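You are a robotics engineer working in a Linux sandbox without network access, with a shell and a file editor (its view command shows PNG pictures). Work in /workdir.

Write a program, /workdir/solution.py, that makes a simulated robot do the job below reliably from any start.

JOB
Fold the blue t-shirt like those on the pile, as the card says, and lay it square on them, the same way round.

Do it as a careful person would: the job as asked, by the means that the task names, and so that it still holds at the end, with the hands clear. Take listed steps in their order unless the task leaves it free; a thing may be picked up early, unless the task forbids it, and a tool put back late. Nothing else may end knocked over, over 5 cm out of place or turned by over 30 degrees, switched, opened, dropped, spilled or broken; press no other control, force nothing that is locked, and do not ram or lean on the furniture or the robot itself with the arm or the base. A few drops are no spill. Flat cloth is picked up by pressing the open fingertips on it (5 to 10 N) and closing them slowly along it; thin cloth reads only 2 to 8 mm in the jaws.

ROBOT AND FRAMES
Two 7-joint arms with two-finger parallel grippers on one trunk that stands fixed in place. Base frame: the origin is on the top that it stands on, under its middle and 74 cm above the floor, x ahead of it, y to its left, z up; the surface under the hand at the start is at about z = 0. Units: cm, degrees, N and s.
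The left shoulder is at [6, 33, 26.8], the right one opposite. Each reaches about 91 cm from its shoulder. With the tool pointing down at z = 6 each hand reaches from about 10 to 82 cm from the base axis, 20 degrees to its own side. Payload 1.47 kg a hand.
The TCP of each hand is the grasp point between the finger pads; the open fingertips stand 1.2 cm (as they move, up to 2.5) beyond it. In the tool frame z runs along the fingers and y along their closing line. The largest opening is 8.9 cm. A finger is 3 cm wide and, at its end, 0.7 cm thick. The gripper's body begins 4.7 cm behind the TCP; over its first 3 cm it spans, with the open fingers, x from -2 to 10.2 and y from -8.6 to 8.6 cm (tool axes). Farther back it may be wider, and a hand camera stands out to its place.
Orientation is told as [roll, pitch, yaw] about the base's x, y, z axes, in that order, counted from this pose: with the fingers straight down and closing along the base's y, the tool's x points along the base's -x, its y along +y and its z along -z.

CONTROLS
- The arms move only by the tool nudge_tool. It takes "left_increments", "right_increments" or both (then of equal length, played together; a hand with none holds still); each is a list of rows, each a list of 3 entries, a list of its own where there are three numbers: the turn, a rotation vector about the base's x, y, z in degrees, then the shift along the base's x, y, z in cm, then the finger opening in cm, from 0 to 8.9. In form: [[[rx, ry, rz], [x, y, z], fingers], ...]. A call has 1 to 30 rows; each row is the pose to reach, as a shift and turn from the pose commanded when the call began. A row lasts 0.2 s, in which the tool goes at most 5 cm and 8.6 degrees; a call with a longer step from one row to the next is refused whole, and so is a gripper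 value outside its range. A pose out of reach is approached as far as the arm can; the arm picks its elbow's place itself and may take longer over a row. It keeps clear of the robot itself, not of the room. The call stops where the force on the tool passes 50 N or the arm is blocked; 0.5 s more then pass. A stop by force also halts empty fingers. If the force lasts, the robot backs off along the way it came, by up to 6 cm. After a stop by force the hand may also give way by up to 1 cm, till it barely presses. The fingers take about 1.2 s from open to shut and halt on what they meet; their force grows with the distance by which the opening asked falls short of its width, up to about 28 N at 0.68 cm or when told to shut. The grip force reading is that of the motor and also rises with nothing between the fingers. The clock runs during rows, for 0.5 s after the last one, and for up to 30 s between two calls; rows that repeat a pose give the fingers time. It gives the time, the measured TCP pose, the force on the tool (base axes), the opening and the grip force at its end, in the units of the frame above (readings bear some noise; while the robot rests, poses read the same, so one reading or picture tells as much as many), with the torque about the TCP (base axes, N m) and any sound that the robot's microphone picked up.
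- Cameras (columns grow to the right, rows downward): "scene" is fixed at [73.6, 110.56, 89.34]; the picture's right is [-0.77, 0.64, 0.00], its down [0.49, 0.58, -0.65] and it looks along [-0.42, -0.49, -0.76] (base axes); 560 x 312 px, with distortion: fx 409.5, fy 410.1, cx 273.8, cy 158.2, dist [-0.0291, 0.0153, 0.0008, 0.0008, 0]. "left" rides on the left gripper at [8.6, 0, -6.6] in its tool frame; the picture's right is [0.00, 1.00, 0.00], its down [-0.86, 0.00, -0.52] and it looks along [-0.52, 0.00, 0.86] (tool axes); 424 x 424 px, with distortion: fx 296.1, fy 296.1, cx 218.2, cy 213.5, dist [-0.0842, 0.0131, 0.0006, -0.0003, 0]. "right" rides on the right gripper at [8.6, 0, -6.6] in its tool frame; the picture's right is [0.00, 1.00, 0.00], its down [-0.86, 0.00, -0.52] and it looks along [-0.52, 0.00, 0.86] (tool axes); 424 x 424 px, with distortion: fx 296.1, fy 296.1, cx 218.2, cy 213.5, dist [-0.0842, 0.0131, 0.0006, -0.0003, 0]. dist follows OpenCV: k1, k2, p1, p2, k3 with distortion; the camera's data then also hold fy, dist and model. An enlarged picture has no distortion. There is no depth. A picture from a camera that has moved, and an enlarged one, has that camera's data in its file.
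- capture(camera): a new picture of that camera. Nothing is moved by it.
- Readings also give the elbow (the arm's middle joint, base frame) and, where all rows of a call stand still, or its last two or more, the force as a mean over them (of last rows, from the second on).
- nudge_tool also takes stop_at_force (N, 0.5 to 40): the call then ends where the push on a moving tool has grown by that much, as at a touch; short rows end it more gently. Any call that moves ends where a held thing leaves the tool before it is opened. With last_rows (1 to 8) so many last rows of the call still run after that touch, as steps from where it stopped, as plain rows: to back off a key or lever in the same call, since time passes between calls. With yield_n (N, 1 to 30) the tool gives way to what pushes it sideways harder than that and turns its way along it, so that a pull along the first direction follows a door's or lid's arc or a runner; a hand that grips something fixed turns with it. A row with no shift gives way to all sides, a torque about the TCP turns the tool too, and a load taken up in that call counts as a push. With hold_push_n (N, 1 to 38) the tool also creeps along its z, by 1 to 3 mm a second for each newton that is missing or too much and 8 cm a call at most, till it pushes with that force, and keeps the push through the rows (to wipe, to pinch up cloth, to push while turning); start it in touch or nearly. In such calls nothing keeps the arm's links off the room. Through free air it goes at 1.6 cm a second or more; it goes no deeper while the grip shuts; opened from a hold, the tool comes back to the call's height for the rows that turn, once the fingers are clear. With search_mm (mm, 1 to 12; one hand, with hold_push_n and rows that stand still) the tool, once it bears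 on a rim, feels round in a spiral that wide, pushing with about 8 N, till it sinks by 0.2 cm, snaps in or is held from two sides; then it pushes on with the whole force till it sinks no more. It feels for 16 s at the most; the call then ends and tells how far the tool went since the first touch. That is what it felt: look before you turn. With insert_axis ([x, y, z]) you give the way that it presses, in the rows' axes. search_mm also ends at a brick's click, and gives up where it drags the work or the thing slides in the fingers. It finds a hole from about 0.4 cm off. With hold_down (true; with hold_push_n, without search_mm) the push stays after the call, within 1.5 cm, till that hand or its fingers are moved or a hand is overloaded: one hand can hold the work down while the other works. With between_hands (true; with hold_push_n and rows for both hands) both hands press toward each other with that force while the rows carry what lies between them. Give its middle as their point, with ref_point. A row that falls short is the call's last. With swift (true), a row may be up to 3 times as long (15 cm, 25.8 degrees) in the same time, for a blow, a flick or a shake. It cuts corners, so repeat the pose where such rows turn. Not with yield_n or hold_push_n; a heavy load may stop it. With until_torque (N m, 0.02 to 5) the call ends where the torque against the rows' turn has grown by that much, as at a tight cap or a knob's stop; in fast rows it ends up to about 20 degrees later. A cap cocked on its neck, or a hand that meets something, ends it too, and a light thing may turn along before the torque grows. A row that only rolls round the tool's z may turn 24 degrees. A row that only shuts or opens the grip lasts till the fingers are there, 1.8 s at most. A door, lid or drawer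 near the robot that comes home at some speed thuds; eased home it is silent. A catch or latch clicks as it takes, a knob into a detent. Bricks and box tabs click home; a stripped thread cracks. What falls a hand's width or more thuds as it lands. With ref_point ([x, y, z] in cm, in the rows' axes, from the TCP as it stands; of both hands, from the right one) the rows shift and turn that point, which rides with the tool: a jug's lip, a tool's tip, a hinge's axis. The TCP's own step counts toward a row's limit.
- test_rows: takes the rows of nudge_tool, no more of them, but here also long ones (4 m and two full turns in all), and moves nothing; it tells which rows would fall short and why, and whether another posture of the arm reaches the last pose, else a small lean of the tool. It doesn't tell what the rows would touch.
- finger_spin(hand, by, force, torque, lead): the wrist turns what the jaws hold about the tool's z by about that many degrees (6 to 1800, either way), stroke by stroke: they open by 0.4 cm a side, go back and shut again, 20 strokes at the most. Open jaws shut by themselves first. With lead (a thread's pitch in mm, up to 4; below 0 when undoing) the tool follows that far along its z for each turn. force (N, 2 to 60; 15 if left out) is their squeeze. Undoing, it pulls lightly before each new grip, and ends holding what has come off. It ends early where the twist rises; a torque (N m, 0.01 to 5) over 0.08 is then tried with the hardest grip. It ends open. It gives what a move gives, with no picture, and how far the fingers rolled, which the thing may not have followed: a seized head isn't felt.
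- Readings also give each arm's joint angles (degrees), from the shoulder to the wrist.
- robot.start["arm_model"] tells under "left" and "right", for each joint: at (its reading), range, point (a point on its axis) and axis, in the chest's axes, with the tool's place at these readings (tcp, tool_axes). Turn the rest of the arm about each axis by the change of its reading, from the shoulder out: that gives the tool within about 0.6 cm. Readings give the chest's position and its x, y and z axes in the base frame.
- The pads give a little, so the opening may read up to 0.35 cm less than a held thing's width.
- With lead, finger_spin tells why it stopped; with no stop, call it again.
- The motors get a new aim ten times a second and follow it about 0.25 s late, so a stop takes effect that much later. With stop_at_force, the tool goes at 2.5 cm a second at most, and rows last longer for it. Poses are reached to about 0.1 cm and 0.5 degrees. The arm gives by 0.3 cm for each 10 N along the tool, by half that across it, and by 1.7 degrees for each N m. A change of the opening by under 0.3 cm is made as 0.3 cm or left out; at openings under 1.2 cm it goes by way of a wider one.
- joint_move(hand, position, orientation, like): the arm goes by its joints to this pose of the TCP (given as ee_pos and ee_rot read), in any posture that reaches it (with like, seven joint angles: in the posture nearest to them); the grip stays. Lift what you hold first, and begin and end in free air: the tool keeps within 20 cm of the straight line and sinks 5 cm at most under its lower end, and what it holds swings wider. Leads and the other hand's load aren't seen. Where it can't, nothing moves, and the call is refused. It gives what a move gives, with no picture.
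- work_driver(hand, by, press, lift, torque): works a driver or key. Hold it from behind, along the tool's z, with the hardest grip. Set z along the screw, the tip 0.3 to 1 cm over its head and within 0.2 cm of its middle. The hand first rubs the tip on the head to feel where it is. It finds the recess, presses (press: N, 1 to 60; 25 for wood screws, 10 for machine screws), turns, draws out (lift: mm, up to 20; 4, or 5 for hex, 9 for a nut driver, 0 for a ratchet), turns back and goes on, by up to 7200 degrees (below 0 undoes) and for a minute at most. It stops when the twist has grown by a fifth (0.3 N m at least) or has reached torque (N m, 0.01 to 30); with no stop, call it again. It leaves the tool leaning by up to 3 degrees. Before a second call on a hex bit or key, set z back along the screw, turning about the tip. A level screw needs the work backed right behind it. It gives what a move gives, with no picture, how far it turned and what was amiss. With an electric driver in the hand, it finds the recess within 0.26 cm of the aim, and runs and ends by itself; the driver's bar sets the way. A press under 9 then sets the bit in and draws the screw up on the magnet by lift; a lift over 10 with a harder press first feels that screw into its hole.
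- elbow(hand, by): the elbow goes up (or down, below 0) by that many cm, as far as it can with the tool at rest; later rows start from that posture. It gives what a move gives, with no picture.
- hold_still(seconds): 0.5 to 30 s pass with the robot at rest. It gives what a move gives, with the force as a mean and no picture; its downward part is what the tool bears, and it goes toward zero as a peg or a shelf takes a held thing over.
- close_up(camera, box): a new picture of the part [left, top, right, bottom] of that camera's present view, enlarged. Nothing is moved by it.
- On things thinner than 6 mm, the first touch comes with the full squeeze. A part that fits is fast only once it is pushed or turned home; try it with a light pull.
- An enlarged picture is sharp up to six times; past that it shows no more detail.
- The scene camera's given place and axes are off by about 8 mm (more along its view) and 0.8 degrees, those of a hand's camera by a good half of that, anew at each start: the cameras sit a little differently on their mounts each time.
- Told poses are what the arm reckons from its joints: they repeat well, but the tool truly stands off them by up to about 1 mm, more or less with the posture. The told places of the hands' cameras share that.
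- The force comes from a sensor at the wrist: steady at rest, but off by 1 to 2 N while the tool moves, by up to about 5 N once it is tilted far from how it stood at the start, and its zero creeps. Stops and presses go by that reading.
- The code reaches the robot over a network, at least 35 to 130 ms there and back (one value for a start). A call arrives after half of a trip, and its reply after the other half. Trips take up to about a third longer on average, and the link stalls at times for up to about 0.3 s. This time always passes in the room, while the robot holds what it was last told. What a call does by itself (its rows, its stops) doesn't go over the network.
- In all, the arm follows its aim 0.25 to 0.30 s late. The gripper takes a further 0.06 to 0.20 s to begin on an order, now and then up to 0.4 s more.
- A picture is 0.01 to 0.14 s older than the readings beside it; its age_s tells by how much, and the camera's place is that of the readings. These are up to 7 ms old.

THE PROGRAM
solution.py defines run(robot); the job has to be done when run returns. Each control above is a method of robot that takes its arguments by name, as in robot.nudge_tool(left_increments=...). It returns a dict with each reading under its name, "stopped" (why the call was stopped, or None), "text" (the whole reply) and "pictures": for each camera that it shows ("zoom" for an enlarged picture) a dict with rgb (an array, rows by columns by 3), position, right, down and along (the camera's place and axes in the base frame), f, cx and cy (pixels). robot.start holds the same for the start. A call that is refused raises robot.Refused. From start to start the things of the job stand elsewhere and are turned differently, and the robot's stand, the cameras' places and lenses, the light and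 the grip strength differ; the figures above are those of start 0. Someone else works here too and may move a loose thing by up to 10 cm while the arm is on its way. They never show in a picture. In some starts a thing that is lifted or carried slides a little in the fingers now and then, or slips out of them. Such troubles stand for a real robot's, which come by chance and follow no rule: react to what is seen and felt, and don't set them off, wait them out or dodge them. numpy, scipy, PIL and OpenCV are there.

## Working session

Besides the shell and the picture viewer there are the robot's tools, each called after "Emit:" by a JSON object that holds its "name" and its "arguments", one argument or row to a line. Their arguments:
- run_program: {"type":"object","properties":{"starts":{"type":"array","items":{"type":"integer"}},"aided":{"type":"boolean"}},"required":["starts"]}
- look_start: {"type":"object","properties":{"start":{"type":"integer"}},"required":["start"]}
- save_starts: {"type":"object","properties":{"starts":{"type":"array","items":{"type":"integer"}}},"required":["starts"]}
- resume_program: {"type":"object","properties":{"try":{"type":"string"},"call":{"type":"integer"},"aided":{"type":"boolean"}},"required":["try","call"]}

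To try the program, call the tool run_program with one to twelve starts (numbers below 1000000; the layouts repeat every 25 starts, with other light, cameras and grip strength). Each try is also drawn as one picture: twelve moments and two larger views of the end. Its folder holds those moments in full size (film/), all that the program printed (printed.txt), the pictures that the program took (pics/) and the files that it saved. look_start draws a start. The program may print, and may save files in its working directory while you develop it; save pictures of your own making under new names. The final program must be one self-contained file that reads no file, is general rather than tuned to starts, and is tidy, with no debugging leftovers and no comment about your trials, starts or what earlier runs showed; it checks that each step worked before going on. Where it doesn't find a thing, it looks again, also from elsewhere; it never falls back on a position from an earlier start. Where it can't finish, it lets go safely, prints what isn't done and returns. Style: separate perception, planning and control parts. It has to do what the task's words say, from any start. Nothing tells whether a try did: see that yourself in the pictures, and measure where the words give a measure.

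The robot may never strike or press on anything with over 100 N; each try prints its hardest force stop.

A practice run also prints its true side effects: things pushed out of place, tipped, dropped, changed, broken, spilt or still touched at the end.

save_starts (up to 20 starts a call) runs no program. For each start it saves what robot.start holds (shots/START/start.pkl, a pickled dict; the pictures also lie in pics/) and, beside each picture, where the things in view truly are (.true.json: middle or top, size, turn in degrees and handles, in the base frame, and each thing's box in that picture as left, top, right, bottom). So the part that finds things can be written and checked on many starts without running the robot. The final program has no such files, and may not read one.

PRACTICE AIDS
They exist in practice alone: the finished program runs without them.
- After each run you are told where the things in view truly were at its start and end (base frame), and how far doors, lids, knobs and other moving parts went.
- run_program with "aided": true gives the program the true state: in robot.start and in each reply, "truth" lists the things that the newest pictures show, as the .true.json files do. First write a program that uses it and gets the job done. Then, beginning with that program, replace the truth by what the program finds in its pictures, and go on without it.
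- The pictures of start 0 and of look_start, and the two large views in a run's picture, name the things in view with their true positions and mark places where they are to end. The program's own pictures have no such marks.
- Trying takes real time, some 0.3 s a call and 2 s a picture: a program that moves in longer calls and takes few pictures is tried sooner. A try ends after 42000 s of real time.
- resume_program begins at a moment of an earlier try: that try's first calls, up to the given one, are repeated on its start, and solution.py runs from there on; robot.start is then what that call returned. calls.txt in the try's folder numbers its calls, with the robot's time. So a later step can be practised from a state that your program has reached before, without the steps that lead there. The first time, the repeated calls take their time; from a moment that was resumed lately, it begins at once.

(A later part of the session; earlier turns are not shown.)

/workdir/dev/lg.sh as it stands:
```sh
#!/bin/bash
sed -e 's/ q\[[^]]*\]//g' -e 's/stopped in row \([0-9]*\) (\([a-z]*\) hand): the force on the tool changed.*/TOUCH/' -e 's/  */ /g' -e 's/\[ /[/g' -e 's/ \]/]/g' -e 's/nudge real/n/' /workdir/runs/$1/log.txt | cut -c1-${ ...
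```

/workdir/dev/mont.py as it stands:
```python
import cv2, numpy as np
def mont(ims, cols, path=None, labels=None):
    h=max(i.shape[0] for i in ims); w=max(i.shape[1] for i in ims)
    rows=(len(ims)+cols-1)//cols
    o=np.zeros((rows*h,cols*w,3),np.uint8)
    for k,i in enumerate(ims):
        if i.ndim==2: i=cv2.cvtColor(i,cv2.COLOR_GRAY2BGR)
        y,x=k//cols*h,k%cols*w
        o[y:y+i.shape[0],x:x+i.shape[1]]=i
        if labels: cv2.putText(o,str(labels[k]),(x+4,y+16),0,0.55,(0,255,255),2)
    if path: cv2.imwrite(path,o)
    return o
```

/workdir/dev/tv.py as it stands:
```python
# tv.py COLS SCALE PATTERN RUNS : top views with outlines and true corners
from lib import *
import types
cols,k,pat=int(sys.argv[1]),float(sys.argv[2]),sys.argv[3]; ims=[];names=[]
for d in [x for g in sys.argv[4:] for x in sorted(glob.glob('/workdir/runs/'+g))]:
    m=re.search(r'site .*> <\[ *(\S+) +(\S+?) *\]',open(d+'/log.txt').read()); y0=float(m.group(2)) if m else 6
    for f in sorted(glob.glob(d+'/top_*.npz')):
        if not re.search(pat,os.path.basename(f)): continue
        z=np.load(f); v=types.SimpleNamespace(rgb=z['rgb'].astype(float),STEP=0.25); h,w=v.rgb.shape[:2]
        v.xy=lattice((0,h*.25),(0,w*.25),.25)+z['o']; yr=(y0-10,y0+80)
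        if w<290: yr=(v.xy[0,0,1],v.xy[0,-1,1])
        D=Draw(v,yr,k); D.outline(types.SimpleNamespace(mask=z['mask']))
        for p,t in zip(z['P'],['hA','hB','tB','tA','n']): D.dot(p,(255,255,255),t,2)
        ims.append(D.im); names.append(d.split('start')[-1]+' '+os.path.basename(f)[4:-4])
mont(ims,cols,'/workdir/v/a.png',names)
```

Emit:
{"name": "run_program", "arguments": {
  "starts": [61,44,28,50],
  "aided": true
}}

```text
start 61: the program ran to its end; ended at 450 s after 161 calls; force stops 0; side effects: none; picture: runs/031_start61/film.png
truly, at the start (base frame, cm): blue t-shirt middle [31.3, 28.4, 4.3], its own corners (two of the hem, then the upper outer ends) [[35.0, 29.0, 0.3], [38.7, 25.1, 0.2], [25.9, 21.5, 0.1], [24.2, 39.8, 0.1]], the middle of its top edge [31.4, 28.9, 0.9], 13% lying open; folded blue t-shirt middle [28.7, 64.9, 2.9], turned 90.0 degrees; folded blue t-shirt middle [27.0, 65.7, 0.9], turned 87.0 degrees
truly, at the end (base frame, cm): blue t-shirt middle [31.0, 64.4, 5.0], its own corners (two of the hem, then the upper outer ends) [[19.9, 54.7, 4.9], [19.8, 74.1, 5.3], [27.3, 74.6, 5.3], [22.6, 67.0, 5.3]], the middle of its top edge [13.2, 64.0, 4.1], 30% lying open

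start 44: the program ran to its end; ended at 494 s after 175 calls; force stops 0; side effects: none; picture: runs/031_start44/film.png
truly, at the start (base frame, cm): blue t-shirt middle [36.5, 19.7, 4.3], its own corners (two of the hem, then the upper outer ends) [[39.0, 16.9, 0.3], [37.6, 11.7, 0.2], [27.9, 20.6, 0.1], [42.5, 31.8, 0.1]], the middle of its top edge [37.1, 19.9, 0.9], 13% lying open; folding card middle [47.3, 79.3, 10.7], turned 46.0 degrees; folded blue t-shirt middle [68.3, 51.5, 2.9], turned 47.0 degrees; folded blue t-shirt middle [67.4, 53.2, 0.9], turned 44.0 degrees
truly, at the end (base frame, cm): blue t-shirt middle [69.9, 50.8, 5.1], its own corners (two of the hem, then the upper outer ends) [[55.1, 48.9, 4.9], [64.3, 62.7, 5.0], [67.7, 59.0, 4.5], [65.3, 57.4, 5.9]], the middle of its top edge [55.5, 61.1, 4.1], 31% lying open

start 28: the program ran to its end; ended at 470 s after 174 calls; force stops 0; side effects: none; picture: runs/031_start28/film.png
truly, at the start (base frame, cm): blue t-shirt middle [40.8, 15.6, 4.3], its own corners (two of the hem, then the upper outer ends) [[44.0, 13.6, 0.3], [44.2, 8.2, 0.2], [32.2, 14.0, 0.1], [43.0, 28.9, 0.1]], the middle of its top edge [41.3, 15.9, 0.9], 13% lying open; folding card middle [52.9, 70.4, 10.7], turned 44.0 degrees; folded blue t-shirt middle [71.0, 42.1, 2.9], turned 47.0 degrees; folded blue t-shirt middle [70.2, 43.7, 0.9], turned 45.0 degrees
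truly, at the end (base frame, cm): blue t-shirt middle [45.0, 16.1, 3.8], its own corners (two of the hem, then the upper outer ends) [[43.4, 11.8, 0.1], [48.0, 7.8, 0.3], [53.6, 14.6, 1.9], [35.3, 16.2, 0.1]], the middle of its top edge [51.0, 16.2, 0.1], 13% lying open
Attempt 1 failed: the shirt is not folded neatly and to size.
Attempt 2 failed: the fingers get no hold of the cloth.
Not done: the shirt does not lie neatly folded on the pile (no attempt worked).

start 50: the program ran to its end; ended at 663 s after 228 calls; force stops 0; side effects: none; picture: runs/031_start50/film.png
truly, at the start (base frame, cm): blue t-shirt middle [33.4, 38.8, 4.3], its own corners (two of the hem, then the upper outer ends) [[37.2, 39.0, 0.3], [40.5, 34.8, 0.2], [27.5, 32.5, 0.1], [27.4, 50.9, 0.1]], the middle of its top edge [33.6, 39.3, 0.9], 13% lying open; folded blue t-shirt middle [39.8, 71.0, 2.9], turned 85.0 degrees; folded blue t-shirt middle [38.2, 72.4, 0.9], turned 83.0 degrees
truly, at the end (base frame, cm): blue t-shirt middle [40.4, 21.9, 3.5], its own corners (two of the hem, then the upper outer ends) [[44.6, 20.5, 1.4], [37.1, 34.6, 0.2], [40.9, 26.1, 0.1], [42.4, 6.9, 0.1]], the middle of its top edge [45.6, 18.2, 0.2], 15% lying open
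Attempt 1 failed: the shirt slipped out while it was spread.
Not done: the shirt does not lie neatly folded on the pile (time is up).
```

```bash
cd /workdir; python dev/tv.py 4 1.1 'fold_outer|finish|check|turn_round' '031_start61' '031_start44' '031_start28'; for r in 61 44 28; do echo == $r; dev/lg.sh 031_start$r 170 | sed -n '/= open_out/,$p' | grep -v '^#\|find_collar'; done
```

```text
== 61
 = open_out <[27.2 -12.4] -1.2 >
 frame <[27.2 -12.4] -1.2 > miss 0.9 len 67.25 corner [24. 68.3]
 inner [13.2 13.5 13. 13. 13. 13.5 13.5 14. 14. 14.5]
 outer [23.1 25.2 25.2 24.5 25. 25.2 25.2 25. 25. 24.5]
 width [36.4 38.8 38.2 37.5 38. 38.8 38.8 39. 39. 39.]
>> fold_outer_side (<[27.2 -12.4] -1.2 >)
>> pinch (l:Aim([49.3 53.7 0.] y89) r:Aim([49.3 -0.8 0.] y89))
>> fold_outer_sleeve (<[27.2 -12.4] -1.2 >)
 = find_sleeve_tip (27.2 15.5)
>> pinch (r:Aim([49.3 3.3 0.] y89))
 = fold_outer_side <[28. -11.9] -1.3 >
 frame <[28. -11.9] -1.3 > miss 0.7 len 67.0 corner 
 inner [13. 13.2 12.8 13. 13.1 13.2 13.5 13.5 14. 14.1]
 outer [14.8 15.2 15.5 15.5 15.5 15.2 15. 15. 14.5 14.2]
 width [27.8 28.5 28.2 28.5 28.6 28.5 28.5 28.5 28.5 28.4]
>> fold_across (<[28. -11.9] -1.3 >)
>> pinch (l:Aim([17. -7.7 0.] y-1) r:Aim([41.5 -8. 0.] y-1) 0.2)
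 = folding_line <[32.6 -39.] 2.2 >
 = sideways_shift 1.2
>> finish_parcel ()
 parcel <[31. 4.2] -87.0 [36.1 29.7]> mark <[0.4 0.7] -0.5 > collar True
 = bulge 0.2
 = finish_parcel <[31. 4.2] -87.0 [36.1 29.7]>
>> turn_round (<[31. 4.2] -87.0 [36.1 29.7]>)
>> slide (right (<[31. 4.2] -87.0 [36.1 29.7]> <[28.5 -4.] -82.7 > <[28.5 -4.] -56.6 > <[28.5 -4.] -26.1 > <[28.5 -4.] 3.5 > <[33.5 -20.] 3.5 >) (3 -2))
 parcel <[34.2 -19.6] -1.4 [36.2 30.]> mark <[-0. 0.4] 1.0 > collar True
 = turn_round <[34.2 -19.6] -1.4 [36.2 30.]>
>> slide_pile (<[35.1 15.9] -1.4 >)
 = find_pile <[33.3 74.1] 0.4 >
>> slide (left (<[33.3 74.1] 0.4 > <[35.1 15.9] -1.4 >) (-0.5 -3))
 = find_pile <[35.3 16.3] 1.7 >
>> stack (<[34.2 -19.6] -1.4 [36.2 30.]>)
>> pinch (l:Aim([26.3 -7. 0.8] y-1) r:Aim([50. -7.4 0.8] y-1) 0.7)
>> check_stack (<[34.2 -19.6] -1.4 [36.2 30.]> )
 = placed_on <[35.9 15.5] 2.9 >
 = find_pile <[33.5 16.8] 2.8 >
>> tidy_up ()
>> push_pile_home ()
 = next_push ([0.4 -14.3] [-6.4 48.8])
 = find_pile <[27.7 65.5] 1.8 >
END Mon Jan 4 03:43:19 2027
== 44
 = open_out <[9.8 8.2] -0.6 >
 frame <[9.8 8.2] -0.6 > miss 0.6 len 66.75 corner [23.6 67.2]
 inner [13.8 13.5 13.5 13.5 13.5 13.8 13.8 14.2 14.2 14.2]
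 outer [22.9 27.2 27.5 26.8 24.8 24.8 24.5 24.2 24. 24.]
 width [36.6 40.8 41. 40.2 38.2 38.5 38.2 38.5 38.2 38.2]
>> fold_outer_side (<[9.8 8.2] -0.6 >)
>> pinch (l:Aim([32.4 73.3 0.] y89) r:Aim([32.4 20. 0.] y89))
>> fold_outer_sleeve (<[9.8 8.2] -0.6 >)
 = find_sleeve_tip (23.9 15.5)
>> pinch (r:Aim([32.8 23.4 0.] y89))
 = fold_outer_side <[10.5 8.8] -0.8 >
 frame <[10.5 8.8] -0.8 > miss 0.5 len 66.5 corner 
 inner [13.5 13.2 13.4 13.5 13.5 13.6 14. 14. 13.9 14.2]
 outer [13.5 13.8 14. 13.8 14.2 14.5 14.5 14.5 14.5 14.]
 width [27. 27. 27.4 27.2 27.8 28.1 28.5 28.5 28.4 28.2]
>> fold_across (<[10.5 8.8] -0.8 >)
>> pinch (l:Aim([-1. 13.6 0.] y-1) r:Aim([22.5 12.3 0.] y-1) 0.2)
 = folding_line <[10.6 5.] -0.6 >
 = sideways_shift 0.9
>> finish_parcel ()
 parcel <[12.3 48.9] -88.9 [36.4 29.]> mark <[0.1 0.7] 2.5 > collar True
 = bulge 0.2
 = finish_parcel <[12.3 48.9] -88.9 [36.4 29.]>
>> turn_round (<[12.3 48.9] -88.9 [36.4 29.]>)
>> slide (right (<[12.3 48.9] -88.9 [36.4 29.]> <[12.9 46.] -84.2 > <[12.9 46.] -55.7 > <[12.9 46.] -22.5 > <[12.9 46.] 9.8 > <[17.9 17.] 9.8 >) (3 -2))
 parcel <[18.1 17.3] -68.0 [36.7 41.8]> mark <[-0.7 0.5] 10.0 > collar False
>> slide (right (<[18.1 17.3] -68.0 [36.7 41.8]> <[12.9 25.] -64.3 > <[12.9 25.] -42.1 > <[12.9 25.] -16.2 > <[12.9 25.] 9.0 > <[17.9 17.] 9.0 >) (3 -2))
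 parcel <[18.3 17.5] 75.2 [37.7 29.2]> mark <[0.3 0.7] 5.0 > collar True
>> slide (right (<[18.3 17.5] 75.2 [37.7 29.2]> <[12.9 25.] 71.8 > <[12.9 25.] 51.0 > <[12.9 25.] 26.8 > <[12.9 25.] 3.2 > <[17.9 17.] 3.2 >) (3 -2))
 parcel <[18. 17.2] 5.6 [37.4 30.2]> mark <[0.2 0.5] -9.5 > collar False
 = turn_round <[18. 17.2] 5.6 [37.4 30.2]>
>> slide_pile (<[14.5 52.5] 5.6 >)
 = find_pile <[13.9 94.] -0.5 >
>> slide (left (<[13.9 94.] -0.5 > <[14.5 52.5] 5.6 >) (-0.5 -3))
 = find_pile <[14.5 52.7] 8.8 >
>> stack (<[18. 17.2] 5.6 [37.4 30.2]>)
>> pinch (l:Aim([10.4 28. 0.8] y6) r:Aim([32.7 31.8 0.8] y6) 0.7)
>> check_stack (<[18. 17.2] 5.6 [37.4 30.2]> )
 = placed_on <[15. 52.2] 10.5 >
 = find_pile <[12.4 53.2] 12.3 >
>> tidy_up ()
>> push_pile_home ()
 = next_push ([2.2 -14.1] [-2.9 32.6])
 = find_pile <[9.2 86.2] 12.1 >
END Mon Jan 4 03:48:36 2027
== 28
 = open_out <[17.9 7.] 1.2 >
 frame <[17.9 7.] 1.2 > miss 0.8 len 67.75 corner [24. 68.3]
 inner [15.4 14.8 14.5 14.2 14.2 14.2 14.2 14. 14.5 14.2]
 outer [22.2 25.2 25.2 25.2 25. 24.8 24.5 24.5 24.5 24.5]
 width [37.6 40. 39.8 39.5 39.2 39. 38.8 38.5 39. 38.8]
>> fold_outer_side (<[17.9 7.] 1.2 >)
>> pinch (l:Aim([38.7 73.9 0.] y91) r:Aim([39.6 19.5 0.] y91))
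>> fold_outer_sleeve (<[17.9 7.] 1.2 >)
 = find_sleeve_tip (23.7 15.9)
>> pinch (r:Aim([39.6 23.9 0.] y91))
 = fold_outer_side <[18.8 7.3] 0.4 >
 frame <[18.8 7.3] 0.4 > miss 0.3 len 67.5 corner 
 inner [15. 14.8 14.5 14.5 14.5 14.8 14.8 15. 15.2 15.]
 outer [14.2 14.2 13.8 13.8 14. 14.2 14.5 14.2 14.6 15.2]
 width [29.2 29. 28.2 28.2 28.5 29. 29.2 29.2 29.9 30.2]
>> fold_across (<[18.8 7.3] 0.4 >)
>> pinch (l:Aim([5.9 11.6 0.] y0) r:Aim([31.4 11.8 0.] y0) 0.2)
 = folding_line <[19.9 -0.2] 1.3 >
 = sideways_shift -0.1
>> finish_parcel ()
 parcel <[17.8 41.1] -86.9 [34.8 31.5]> mark <[1.8 0.5] 2.0 > collar True
!! finish_parcel Trouble('the shirt is not folded neatly and to size')
!! attempt Trouble('the shirt is not folded neatly and to size')
>> start_over ()
>> put_down ()
>> attempt ()
>> slide_pile (<[21.9 94.] 0.0 >)
 = find_pile <[22.6 93.1] -0.7 >
>> open_out ()
 = loose_end <[34. 25.] -38.1 114>
>> take_end (<[34. 25.] -38.1 114>)
>> pinch (r:Aim([32.5 26.2 0.] y52))
>> take_by_side ()
>> take_tail ()
 = tail_end <[13.8 10.5] 146.6 124>
>> pinch (l:Aim([15.3 9.5 0.] y57))
!! pinch Trouble('the fingers get no hold of the cloth')
!! take_tail Trouble('the fingers get no hold of the cloth')
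!! take_by_side Trouble('the fingers get no hold of the cloth')
!! open_out Trouble('the fingers get no hold of the cloth')
!! attempt Trouble('the fingers get no hold of the cloth')
!! fold_and_stack Trouble('no attempt worked')
>> tidy_up ()
>> put_down ()
>> slide_pile (<[20.8 79.9] 1.9 >)
 = find_pile <[22.6 93.] -0.7 >
>> slide (left (<[22.6 93.] -0.7 > <[20.8 79.9] 1.9 >) (-0.5 -3))
 = find_pile <[20.8 81.8] 5.6 >
>> slide (left (<[20.8 81.8] 5.6 > <[20.8 79.9] 1.9 >) (-0.5 -3))
 = find_pile <[20.8 80.1] 2.3 >
END Mon Jan 4 03:39:20 2027
```

View /workdir/v/a.png

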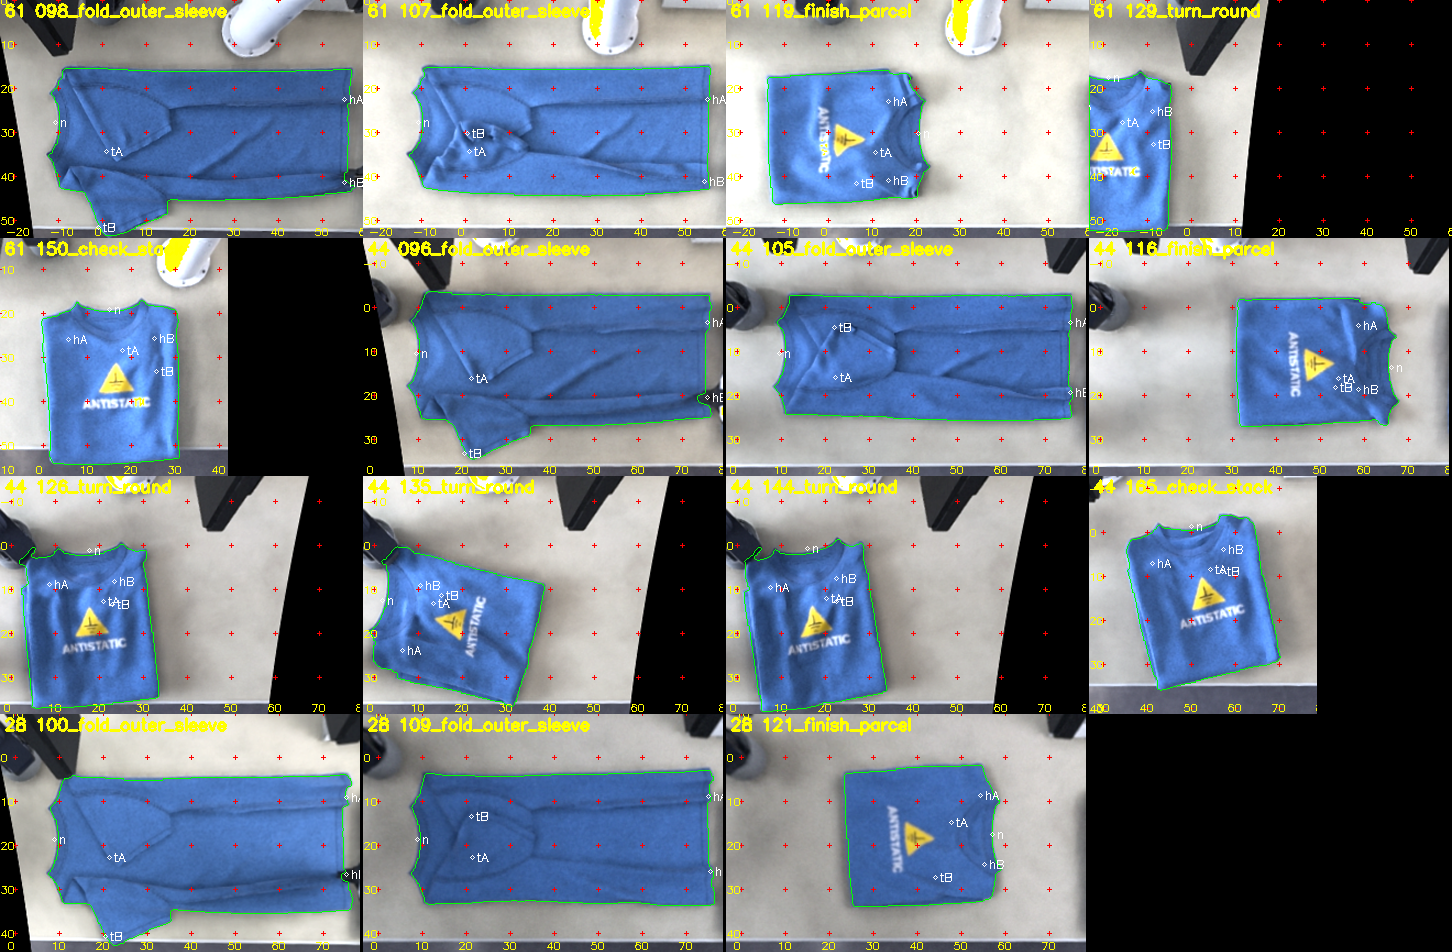

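```bash
cd /workdir; python dev/tv.py 4 1.0 '.' '031_start50'; dev/lg.sh 031_start50 150 | grep -v '^#\|find_collar'; dev/lg.sh 031_start28 200 | sed -n '/>> start_over/,/!! pinch/p' | grep -v joint | tail -22
```

```text
Mon Jan 4 02:42:59 2027
>> survey ()
 = find_pile <[40.9 71.] -5.9 >
 = find_pile <[39.6 71.9] -5.2 >
 = find_pile <[40.7 71.] -5.3 >
 = find_pile <[39.9 71.2] -5.5 >
 = find_edge <[61.9 69.] -0.8 >
 = free_run 40.5
site 61.000643083359364 <[38.9 71.7] -4.7 > <[35. -12.5] 0.0 >
end 112.18919979142356 park <[39.6 75.] 0.0 > clear [41. 23.] stand <[39.5 -20.] 0.0 > bias {'left': array([0.9, -0.1])}
>> fold_and_stack ()
>> attempt ()
>> slide_pile (<[39.6 75.] 0.0 >)
 = find_pile <[38.9 71.6] -4.7 >
>> slide (left (<[38.9 71.6] -4.7 > <[39.6 75.] 0.0 >) (-0.5 -3))
 = find_pile <[39.4 74.2] -1.7 >
>> open_out ()
 = loose_end <[24.8 51.8] 116.8 90>
>> take_end (<[24.8 51.8] 116.8 90>)
>> pinch (l:Aim([25.6 50.1 0.] y27))
>> pinch (r:Aim([42.1 10.8 0.] y13))
>> take_by_side ()
>> take_tail ()
 = tail_end <[40.8 25.5] 124.4 123>
>> pinch (l:Aim([41.8 23.9 0.] y34))
>> spread ()
 = spread 72.0
>> drape (72.0 37)
>> pinch (l:Aim([42.6 42. 0.] y-48) r:Aim([27.2 -4.1 0.] y-29))
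>> spread ()
 = spread 53.1
>> drape (53.1 37)
>> take_end (<[41. 16.] -5.8 111>)
>> pinch (r:Aim([39.1 16.2 0.] y84))
>> take_tail ()
 = tail_end <[42.8 20.] 59.8 143>
>> pinch (l:Aim([41.8 18.4 0.] y-30))
>> spread ()
 = spread 63.8
>> drape (63.8 37)
>> pinch (r:Aim([35.9 18. 0.] y104))
>> spread ()
 = spread 40.9
>> drape (40.9 37)
>> take_end (<[47. 13.8] 31.5 108>)
>> pinch (r:Aim([45.4 12.8 0.] y-58))
>> take_tail ()
 = tail_end <[40.3 23.] 131.4 115>
>> pinch (l:Aim([41.5 21.6 0.] y41))
>> spread ()
 = spread 67.4
>> drape (67.4 37)
 = find_hem (<[48. 7.] -43.5 111> <[43.8 53.] 73.4 133>)
>> pinch (l:Aim([43.2 51.2 0.] y0) r:Aim([28.7 -5.9 0.] y-31))
>> spread ()
 = spread 75.5
>> drape (75.5 29)
 = find_shoulder <[35.9 7.2] 52.6 >
>> pinch (r:Aim([40.6 22.5 0.] y143))
>> spread ()
 = spread 60.8
 = take_by_side 60.8
>> lay_out (59.8 6.5)
 = lay_out <[34.8 -10.9] 7.7 >
>> turn_over (<[34.8 -10.9] 7.7 >)
>> pinch (l:Aim([41.2 53.8 0.] y98) r:Aim([49.7 -4. 0.] y98))
>> spread (58.5)
!! spread Trouble('the shirt slipped out while it was spread')
!! turn_over Trouble('the shirt slipped out while it was spread')
!! open_out Trouble('the shirt slipped out while it was spread')
!! attempt Trouble('the shirt slipped out while it was spread')
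>> start_over ()
>> put_down ()
>> attempt ()
>> slide_pile (<[39.6 75.] 0.0 >)
 = find_pile <[39.4 74.1] -1.6 >
>> open_out ()
 = loose_end <[45. 4.] -53.6 133>
>> take_end (<[45. 4.] -53.6 133>)
>> pinch (r:Aim([43.9 5.5 0.] y36))
>> take_by_side ()
>> take_tail ()
 = tail_end <[35. 11.5] 119.5 119>
>> pinch (l:Aim([35.9 9.8 0.] y30))
>> spread ()
 = spread 61.5
>> drape (61.5 37)
>> pinch (l:Aim([38. 32.9 0.] y-64) r:Aim([35.7 -7.1 0.] y44))
>> spread ()
 = spread 51.1
>> drape (51.1 37)
>> take_end (<[43.3 19.] 6.8 120>)
>> pinch (r:Aim([41.4 18.8 0.] y97))
>> take_tail ()
 = tail_end <[34.3 16.5] 119.9 132>
>> pinch (l:Aim([35.2 14.9 0.] y30))
>> spread ()
 = spread 64.1
>> drape (64.1 37)
>> pinch (r:Aim([37.7 1.6 0.] y73))
>> spread ()
 = spread 75.6
>> drape (75.6 37)
>> pinch (l:Aim([35.5 47.9 0.] y109) r:Aim([30.6 -4.2 0.] y-18))
!! take_by_side TimeUp('time is up')
!! open_out TimeUp('time is up')
!! attempt TimeUp('time is up')
!! fold_and_stack TimeUp('time is up')
>> tidy_up ()
>> put_down ()
>> slide_pile (<[38.9 71.7] -4.7 >)
 = find_pile <[39.4 74.2] -1.9 >
>> slide (left (<[39.4 74.2] -1.9 > <[38.9 71.7] -4.7 >) (-0.5 -3))
 = find_pile <[39. 72.] -4.0 >
END Mon Jan 4 04:20:05 2027
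#136 n 23 t=374.9 | r [32.5 26.3 0.8] F[-0.1 0.6 5.] o0.4 
>> take_by_side ()
>> take_tail ()
#137 n 86 t=382.3 | r [22.7 38.4 74.8] F[0.7 -0.1 -0.4] o0.36 
#138 n 33 t=385.6 | r [25.3 12.9 47.7] F[0.5 -0.2 -0.1] o0.36 
#139 n 27 t=388.6 | l [21.2 46.6 56.] F[-0.6 -0.1 -0.2] o8.87 
#140 pic left TRUTH [26. 8.8 0.2] [30.7 11.8 15.2] [28.1 12.9 21.6] [22.2 7.2 0.1] [23.9 19.8 13.3] open 0.09 top 48.8 
 = tail_end <[13.8 10.5] 146.6 124>
>> pinch (l:Aim([15.3 9.5 0.] y57))
#141 n 40 t=393.3 | l [15.3 9.4 2.2] F[-0.4 0.3 -0.5] o4.0 
#142 n 17 t=395.2 | l [15.4 9.5 -0.] F[-0.8 0.4 1.8] o4.0 TOUCH
#143 n 14 t=396.8 | l [15.4 9.5 -0.] F[-2.3 0.5 6.7] o0.0 
#144 n 11 t=398.1 | l [15.4 9.4 0.2] F[-0.4 0.1 -0.2] o4.0 
#145 n 8 t=399.1 | l [16.2 8.9 2.2] F[-0.4 0.1 -0.2] o4.0 
#146 n 16 t=401.1 | l [16.1 8.8 -0.] F[-1.2 0.6 1.1] o4.0 TOUCH
#147 n 13 t=402.6 | l [16.1 8.7 -0.] F[-0.4 -0.3 5.8] o0.0 
#148 n 11 t=403.9 | l [16. 8.9 0.2] F[-0.4 0.4 -0.3] o4.0 
#149 n 9 t=404.9 | l [16.9 8.2 2.2] F[-0.1 0.5 -0.4] o4.0 
#150 n 19 t=406.9 | l [17. 8.2 -0.] F[-1.1 0.6 0.8] o4.0 TOUCH
#151 n 14 t=408.5 | l [17.1 8. -0.] F[0.2 -0.8 5.4] o0.0 
#152 n 11 t=409.8 | l [16.8 8.4 0.2] F[-0.3 0.3 -0.2] o4.0 
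!! pinch Trouble('the fingers get no hold of the cloth')
```

View /workdir/v/a.png

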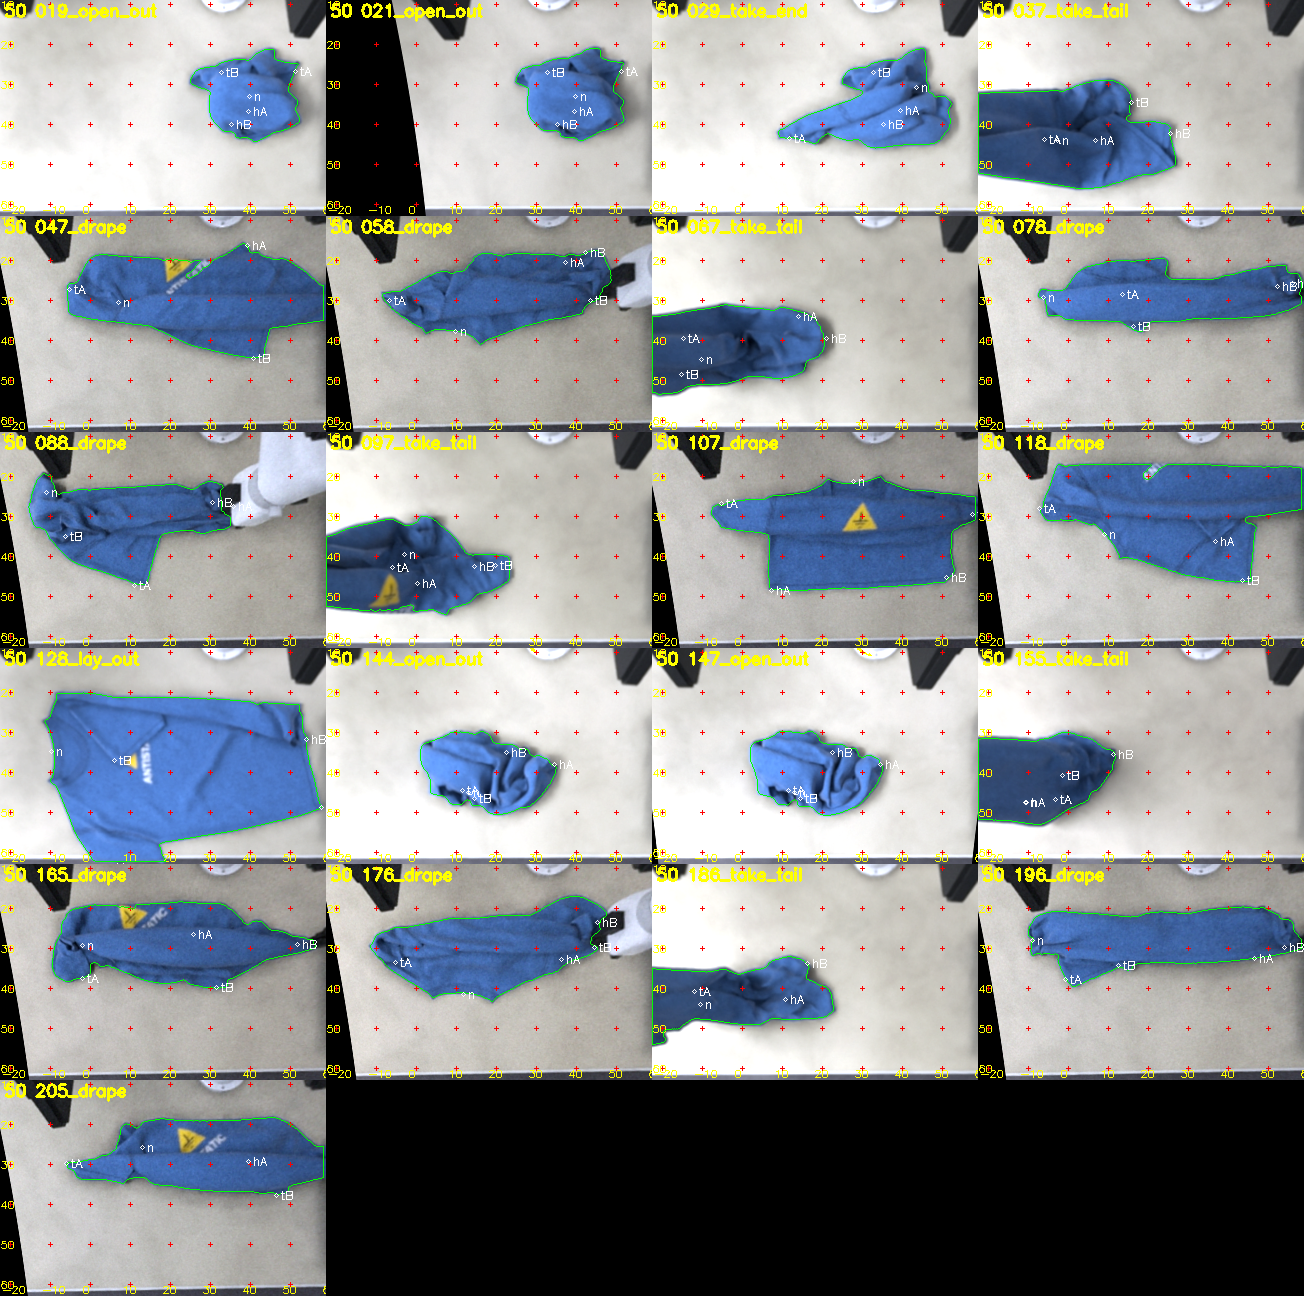

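```bash
cd /workdir; dev/lg.sh 031_start50 220 | grep -v joint | sed -n '/^#41 /,/^#58 /p'; dev/lg.sh 031_start50 220 | grep -v joint | sed -n '/^#165 /,/^#176 /p'; dev/lg.sh 031_start50 220 | grep -v joint | sed -n '/^#107 /,/^#136 /p'; ls runs/031_start50/film runs/031_start50/pics | tr '\n' ' '; for r in 031_start61 031_start44 031_start28 029_start40 029_start48; do dev/lg.sh $r | grep '= spread\|>> pinch' | head -6 | tr '\n' ' '; echo; done
```

```text
#41 n 54 t=94.8 | l [63.9 54.5 55.8] F[-0.6 0.4 -1.3] o0.42 | r [64. -1.5 56.] F[0.2 0. -0.7] o0.46 
#42 n 38 t=98.9 | l [63.9 62.6 56.] F[-0.8 -0.4 -1.] o0.42 | r [64. -9.4 56.1] F[-0. 1.2 -0.2] o0.46 TOUCH
 = spread 72.0
>> drape (72.0 37)
#43 n 45 t=103.7 | l [29.9 63. 8.9] F[-0.2 -0.3 -0.2] o0.34 | r [29.7 -7.6 3.] F[-0. 0.2 0.3] o0.46 
#44 n 20 t=105.5 | r [29.8 -9.5 15.] F[0.1 0. 0.6] o2.51 
#45 n 40 t=110.2 | r [40. 9.6 52.] F[0.2 0.3 -0.1] o8.89 
#47 pic right TRUTH [16.4 39.1 0.2] [29.7 63.8 8.7] [44.6 40.8 0.2] [27.4 -5.1 0.1] [30.5 7.1 0.2] open 0.37 top 10.8 PILE [39.4 74.1] -1.2
#48 n 13 t=114.2 | l [29.7 63. 20.8] F[-0.1 -0. -0.1] o2.47 
>> pinch (l:Aim([42.6 42. 0.] y-48) r:Aim([27.2 -4.1 0.] y-29))
#49 n 9 t=119.4 | l [42.7 42. 2.2] F[-0. 0.2 -0.1] o3.88 | r [27.1 -4.1 2.3] F[0.1 -0.3 0.2] o4.03 
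#50 n 15 t=121.1 | l [42.6 42.1 0.5] F[-0.8 0.1 3.] o3.91 TOUCH
#51 n 19 t=122.8 | r [27.2 -4. 0.4] F[-0.2 -0.4 2.6] o4.03 TOUCH
#52 n 21 t=124.6 | l [42.6 42.1 0.5] F[-0.1 -0.4 3.1] o0.23 | r [27.3 -4. 0.5] F[0.5 0.7 5.4] o0.34 
>> spread ()
#53 n 64 t=131.4 | l [63.9 50.8 55.9] F[-0.6 -0.1 -1.4] o0.23 | r [63.9 2.2 55.8] F[0.4 0.4 -0.5] o0.34 
#54 n 16 t=133.3 | l [64. 53. 56.] F[-0.8 -1.1 -1.9] o0.23 | r [64. -0.1 56.] F[0.2 1.6 -0.3] o0.34 TOUCH
 = spread 53.1
>> drape (53.1 37)
#55 n 54 t=139.2 | l [29.7 44.1 5.] F[-0.2 -0.9 0.2] o0.23 | r [29.7 -7.6 3.] F[-0.1 0.7 0.3] o0.34 
#56 n 17 t=141.0 | r [29.8 -9.5 15.] F[-0.2 -0.1 -0.1] o2.43 
#57 n 43 t=145.5 | r [40.1 9.6 52.] F[0.3 -0.1 0.1] o8.85 
#58 pic right TRUTH [20.6 37.2 0.4] [17.9 42.2 0.2] [30.1 43.6 3.] [30.1 -6.8 4.2] [37.9 9.7 0.2] open 0.25 top 8.8 PILE [39.4 74.1] -1.2
#165 pic right TRUTH [26.5 25.8 1.4] [29. 51.8 3.] [39.7 31.4 0.2] [37.5 -2.1 0.3] [29.3 -1.9 0.2] open 0.29 top 6.8 PILE [39.4 74.1] -1.2
#166 n 12 t=472.8 | l [29.8 52.5 17.] F[-0.1 0.3 0.] o2.47 
>> pinch (l:Aim([38. 32.9 0.] y-64) r:Aim([35.7 -7.1 0.] y44))
#167 n 14 t=478.8 | l [38. 32.9 2.2] F[0.2 0.8 0.] o3.95 | r [35.6 -7.1 2.2] F[-0.1 -0. 0.4] o3.99 
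#168 n 19 t=480.5 | l [38.1 32.8 0.4] F[-0.4 0.1 4.1] o3.99 TOUCH
#169 n 21 t=482.2 | r [35.7 -7. 0.7] F[0. -0.3 3.4] o3.99 TOUCH
#170 n 44 t=485.0 | l [38.3 32.8 0.4] F[-0.6 -0.3 8.5] o0.34 | r [35.7 -7. 0.7] F[-0.9 0.8 5.9] o0.65 
>> spread ()
#171 n 115 t=492.3 | l [63.8 46.5 55.8] F[-0.3 0.6 -0.9] o0.34 | r [64. 6.3 55.7] F[-0.1 0.3 -0.1] o0.57 
#172 n 49 t=495.6 | l [64.1 52. 56.] F[-0.5 -0.8 -1.] o0.34 | r [64. 0.9 56.] F[-0. 1.3 -0.3] o0.57 TOUCH
 = spread 51.1
>> drape (51.1 37)
#173 n 63 t=501.4 | l [29.7 42.1 5.1] F[0.3 -0.1 0.8] o0.34 | r [29.8 -7.5 3.1] F[-0.4 0.4 0.7] o0.57 
#174 n 21 t=503.1 | r [29.9 -9.6 15.] F[-0.1 -0.1 0.] o2.43 
#175 n 50 t=507.9 | r [39.9 9.6 52.] F[-0.2 -0.2 0.1] o8.85 
#176 pic right TRUTH [32.7 36.1 1.7] [23.4 45.3 0.2] [29.8 44.4 4.] [33.6 -5.3 2.] [41.4 11.8 0.2] open 0.28 top 7.0 PILE [39.4 74.1] -1.2
#107 pic right TRUTH [48.5 7.4 0.2] [45.2 51.1 0.2] [29.5 57.6 8.1] [26.9 -5.3 1.] [21.3 27.8 0.2] open 0.39 top 10.6 PILE [39.4 74.1] -1.2
 = find_hem (<[48. 7.] -43.5 111> <[43.8 53.] 73.4 133>)
#108 n 17 t=298.1 | l [29.8 58.4 20.8] F[-0.1 -0.1 -0.3] o2.51 
>> pinch (l:Aim([43.2 51.2 0.] y0) r:Aim([28.7 -5.9 0.] y-31))
#109 n 10 t=304.1 | l [43.2 51.2 2.2] F[-0.2 -0.4 -0.1] o3.99 | r [28.6 -5.8 2.3] F[0.2 -0.3 0.2] o4.03 
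#110 n 17 t=306.0 | l [43.4 51.2 0.2] F[-0. 0.1 2.1] o3.99 TOUCH
#111 n 25 t=307.9 | r [28.8 -5.8 0.4] F[0. -0.2 2.4] o4.03 TOUCH
#112 n 28 t=309.8 | l [43.5 51.2 0.3] F[-0.5 -1.4 5.9] o0.42 | r [28.8 -5.7 0.4] F[0.2 0.7 4.7] o0.42 
>> spread ()
#113 n 83 t=316.4 | l [63.9 54.6 55.7] F[-0.7 0.2 -1.1] o0.34 | r [63.9 -1.6 55.8] F[0.4 0.7 -0.1] o0.34 
#114 n 51 t=321.3 | l [64. 64.2 56.] F[-1.1 -1. -1.3] o0.34 | r [64. -11.3 56.1] F[-0.2 2.3 -0.1] o0.34 TOUCH
 = spread 75.5
>> drape (75.5 29)
#115 n 60 t=326.8 | l [26.9 66.5 8.9] F[0. -0.9 -0.1] o0.34 | r [27.1 -7.6 2.9] F[-0.1 0.8 0.2] o0.34 
#116 n 19 t=328.6 | r [27. -9.6 15.] F[0.1 -0.1 0.4] o2.47 
#117 n 46 t=333.2 | r [40. 9.6 52.] F[0.3 0.1 -0.1] o8.89 
#118 pic right TRUTH [36.2 36.7 0.6] [25.6 67.9 8.4] [46. 43.5 0.1] [28. -7.2 1.] [34.6 9.1 0.2] open 0.41 top 10.3 PILE [39.4 74.1] -1.2
 = find_shoulder <[35.9 7.2] 52.6 >
>> pinch (r:Aim([40.6 22.5 0.] y143))
#119 n 66 t=338.6 | r [40.5 22.5 2.2] F[-0.2 -0. 0.2] o3.5 
#120 n 27 t=340.6 | r [40.6 22.6 0.2] F[-0. 0.3 1.7] o3.5 TOUCH
#121 n 21 t=342.1 | r [40.6 22.6 0.2] F[-0.1 -0.1 4.2] o0.34 
>> spread ()
#122 n 61 t=347.1 | l [64. 49.9 56.] F[-0.5 -0. -0.9] o0.34 | r [64. 3. 55.8] F[0.1 0.1 -0.8] o0.3 
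#123 n 39 t=350.9 | l [64. 56.9 56.] F[-0.8 -1.2 -1.1] o0.34 | r [64. -3.9 56.] F[-0. 1.7 -0.4] o0.3 TOUCH
 = spread 60.8
 = take_by_side 60.8
>> lay_out (59.8 6.5)
#124 n 82 t=357.5 | l [26.2 51.9 13.6] F[0.3 -0.8 -0.2] o0.34 | r [26.3 -7. 3.3] F[-0.1 0.7 -0.5] o0.3 
#125 n 35 t=359.9 | l [27.8 52.7 2.4] F[-0.2 -0.3 0.4] o0.34 | r [22.3 -6.9 1.8] F[0.1 0.5 0.2] o0.3 
#126 n 19 t=361.7 | l [30.3 52.5 14.5] F[0.1 -0.1 0.] o2.43 | r [20.7 -7. 13.8] F[0. -0.4 -0.2] o2.51 
#127 n 7 t=365.4 | l [40. 27.5 56.] F[0.1 -0.1 -0.1] o8.89 | r [37.5 -45.8 35.] F[-0.2 -0.1 0.1] o8.85 
#128 pic left TRUTH [48.7 57.8 0.2] [31.7 53.9 0.6] [37.1 5.9 0.7] [63.8 5.4 -6.7] [34.6 -9.7 0.2] open 0.65 top 4.5 
 = find_collar (<[34.8 -10.9] 5.0 > 0.5)
 = lay_out <[34.8 -10.9] 7.7 >
>> turn_over (<[34.8 -10.9] 7.7 >)
>> pinch (l:Aim([41.2 53.8 0.] y98) r:Aim([49.7 -4. 0.] y98))
#129 n 4 t=372.3 | l [41.2 53.9 2.2] F[-0.1 0.4 0.5] o3.46 | r [49.6 -4.1 2.2] F[-0.2 -0.2 0.] o3.46 
#130 n 10 t=374.2 | l [41.2 53.9 0.2] F[0.4 0.2 2.4] o3.46 TOUCH
#131 n 18 t=376.0 | r [49.7 -4.1 0.2] F[0.1 0.1 1.9] o3.46 TOUCH
#132 n 84 t=381.8 | l [41.3 53.9 0.2] F[0.3 0.1 4.4] o0.46 | r [49.8 -4. 0.3] F[0.2 0.1 3.4] o0.46 
#133 n 41 t=384.6 | l [37.1 53.8 43.7] F[0.1 -0.4 -0.8] o0.46 | r [45.6 -4.1 43.7] F[-0. 0.5 -0.7] o0.42 
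>> spread (58.5)
#134 n 32 t=387.4 | l [64. 55.8 56.1] F[-0.3 0.4 -1.3] o0.42 | r [63.9 -2.6 56.] F[0.4 0.4 -0.7] o0.42 
#135 n 20 t=389.3 | l [64.1 57.9 55.8] F[-0.2 0.7 -1.9] o0.42 | r [64. -5.1 56.1] F[0. -0.5 0.] o0.0 TOUCH
!! spread Trouble('the shirt slipped out while it was spread')
!! turn_over Trouble('the shirt slipped out while it was spread')
!! open_out Trouble('the shirt slipped out while it was spread')
!! attempt Trouble('the shirt slipped out while it was spread')
>> start_over ()
>> put_down ()
#136 n 31 t=392.9 | r [37.4 -46. 34.9] F[-0.1 -0.4 0.3] o8.89 
runs/031_start50/film: 00_0s.png 01_28s.png 02_59s.png 03_95s.png 04_131s.png 05_169s.png 06_212s.png 07_271s.png 08_339s.png 09_453s.png 10_568s.png 11_663s.png  runs/031_start50/pics: 000_left.json 000_left.png 000_right.json 000_right.png 000_scene.json 000_scene.png 004_left.json 004_left.png 006_left.json 006_left.png 009_left.json 009_left.png 010_left.json 010_left.png 013_left.json 013_left.png 021_left.json 021_left.png 024_left.json 024_left.png 026_left.json 026_left.png 036_left.json 036_left.png 048_left.json 048_left.png 062_right.json 062_right.png 076_right.json 076_right.png 088_left.json 088_left.png 102_right.json 102_right.png 114_right.json 114_right.png 125_left.json 125_left.png 137_right.json 137_right.png 150_right.json 150_right.png 162_left.json 162_left.png 178_left.json 178_left.png 180_left.json 180_left.png 183_left.json 183_left.png 192_left.json 192_left.png 203_right.json 203_right.png 216_right.json 216_right.png 227_left.json 227_left.png 238_right.json 238_right.png 248_right.json 248_right.png 263_left.json 263_left.png 269_left.json 269_left.png 272_scene.json 272_scene.png >> pinch (r:Aim([23.1 38.8 0.] y35)) >> pinch (l:Aim([40.2 21.8 0.] y-17))  = spread 71.6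 >> pinch (l:Aim([37.5 45.2 0.] y-53) r:Aim([21.1 -3.7 0.] y-42))  = spread 70.0 >> pinch (l:Aim([37.7 48.6 0.] y0) r:Aim([20.4 -6.4 0.] y-27)) 
>> pinch (r:Aim([5.9 51.5 0.] y25)) >> pinch (l:Aim([23.4 42.2 0.] y23))  = spread 65.6 >> pinch (l:Aim([24.8 59.2 0.] y125) r:Aim([3.9 13.9 0.] y125))  = spread 69.3 >> pinch (l:Aim([23.2 70. 0.] y0.0) r:Aim([5.7 13. 0.] y20)) 
>> pinch (r:Aim([9.2 49.5 0.] y38)) >> pinch (l:Aim([25.7 39.4 0.] y-10))  = spread 74.2 >> pinch (l:Aim([24.8 64. 0.] y-50) r:Aim([9.3 16.3 0.] y146))  = spread 68.1 >> pinch (l:Aim([31.2 63.4 0.] y0) r:Aim([11.8 11.3 0.] y164)) 
>> pinch (r:Aim([25. 34. 0.] y26)) >> pinch (l:Aim([42.1 21.6 0.] y-15))  = spread 69.5 >> pinch (l:Aim([36.9 42.3 0.] y-52) r:Aim([18.5 -6.1 0.] y-26))  = spread 70.9 >> pinch (l:Aim([36. 49.9 0.] y0) r:Aim([19.9 -6. 0.] y-15)) 
>> pinch (r:Aim([23.8 24.5 0.] y53)) >> pinch (l:Aim([42.3 16.5 0.] y10))  = spread 60.9 >> pinch (l:Aim([41.1 36.1 0.] y-48) r:Aim([22.5 -8.5 0.] y-30))  = spread 70.7 >> pinch (l:Aim([41.3 46.6 0.] y0) r:Aim([31.8 -7. 0.] y30)) 
```

View /workdir/runs/031_start50/film.png

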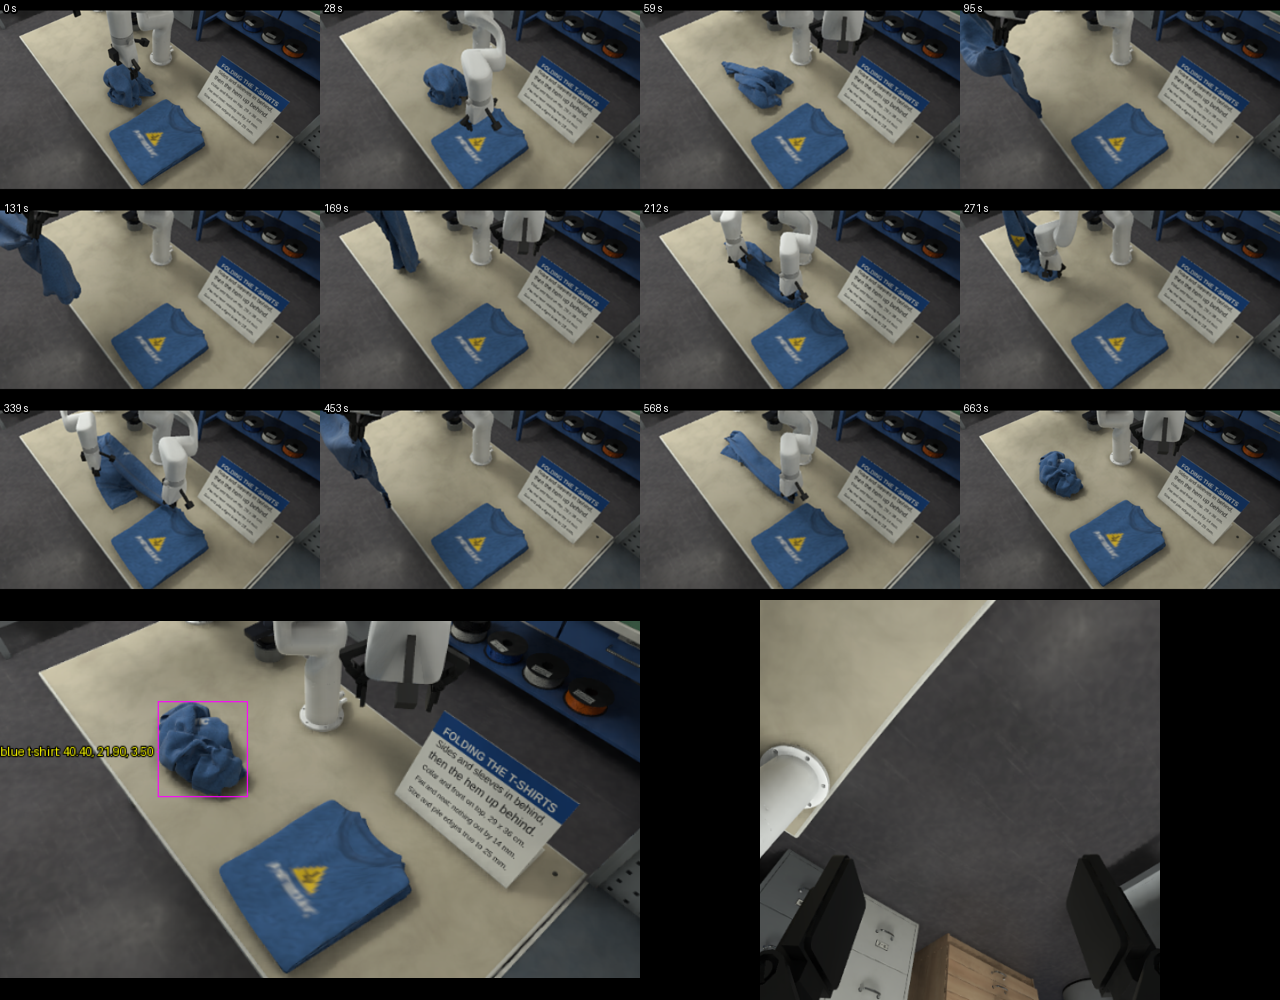

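```bash
cd /workdir/dev; python - <<'EOF'
import cv2
from mont import mont
d='/workdir/runs/031_start50/'
f=lambda p:cv2.convertScaleAbs(cv2.imread(d+p),alpha=1.7)
a=f('film/04_131s.png'); print(a.shape)
mont([cv2.resize(a[:260,:260],(640,640),interpolation=cv2.INTER_CUBIC),cv2.resize(f('film/03_95s.png')[:260,:260],(640,640),interpolation=cv2.INTER_CUBIC),cv2.resize(f('pics/062_right.png'),(640,640)),cv2.resize(f('pics/076_right.png'),(640,640))],2,'/workdir/v/a.png',['131','95','47','58'])
EOF
```

```text
(400, 640, 3)
```

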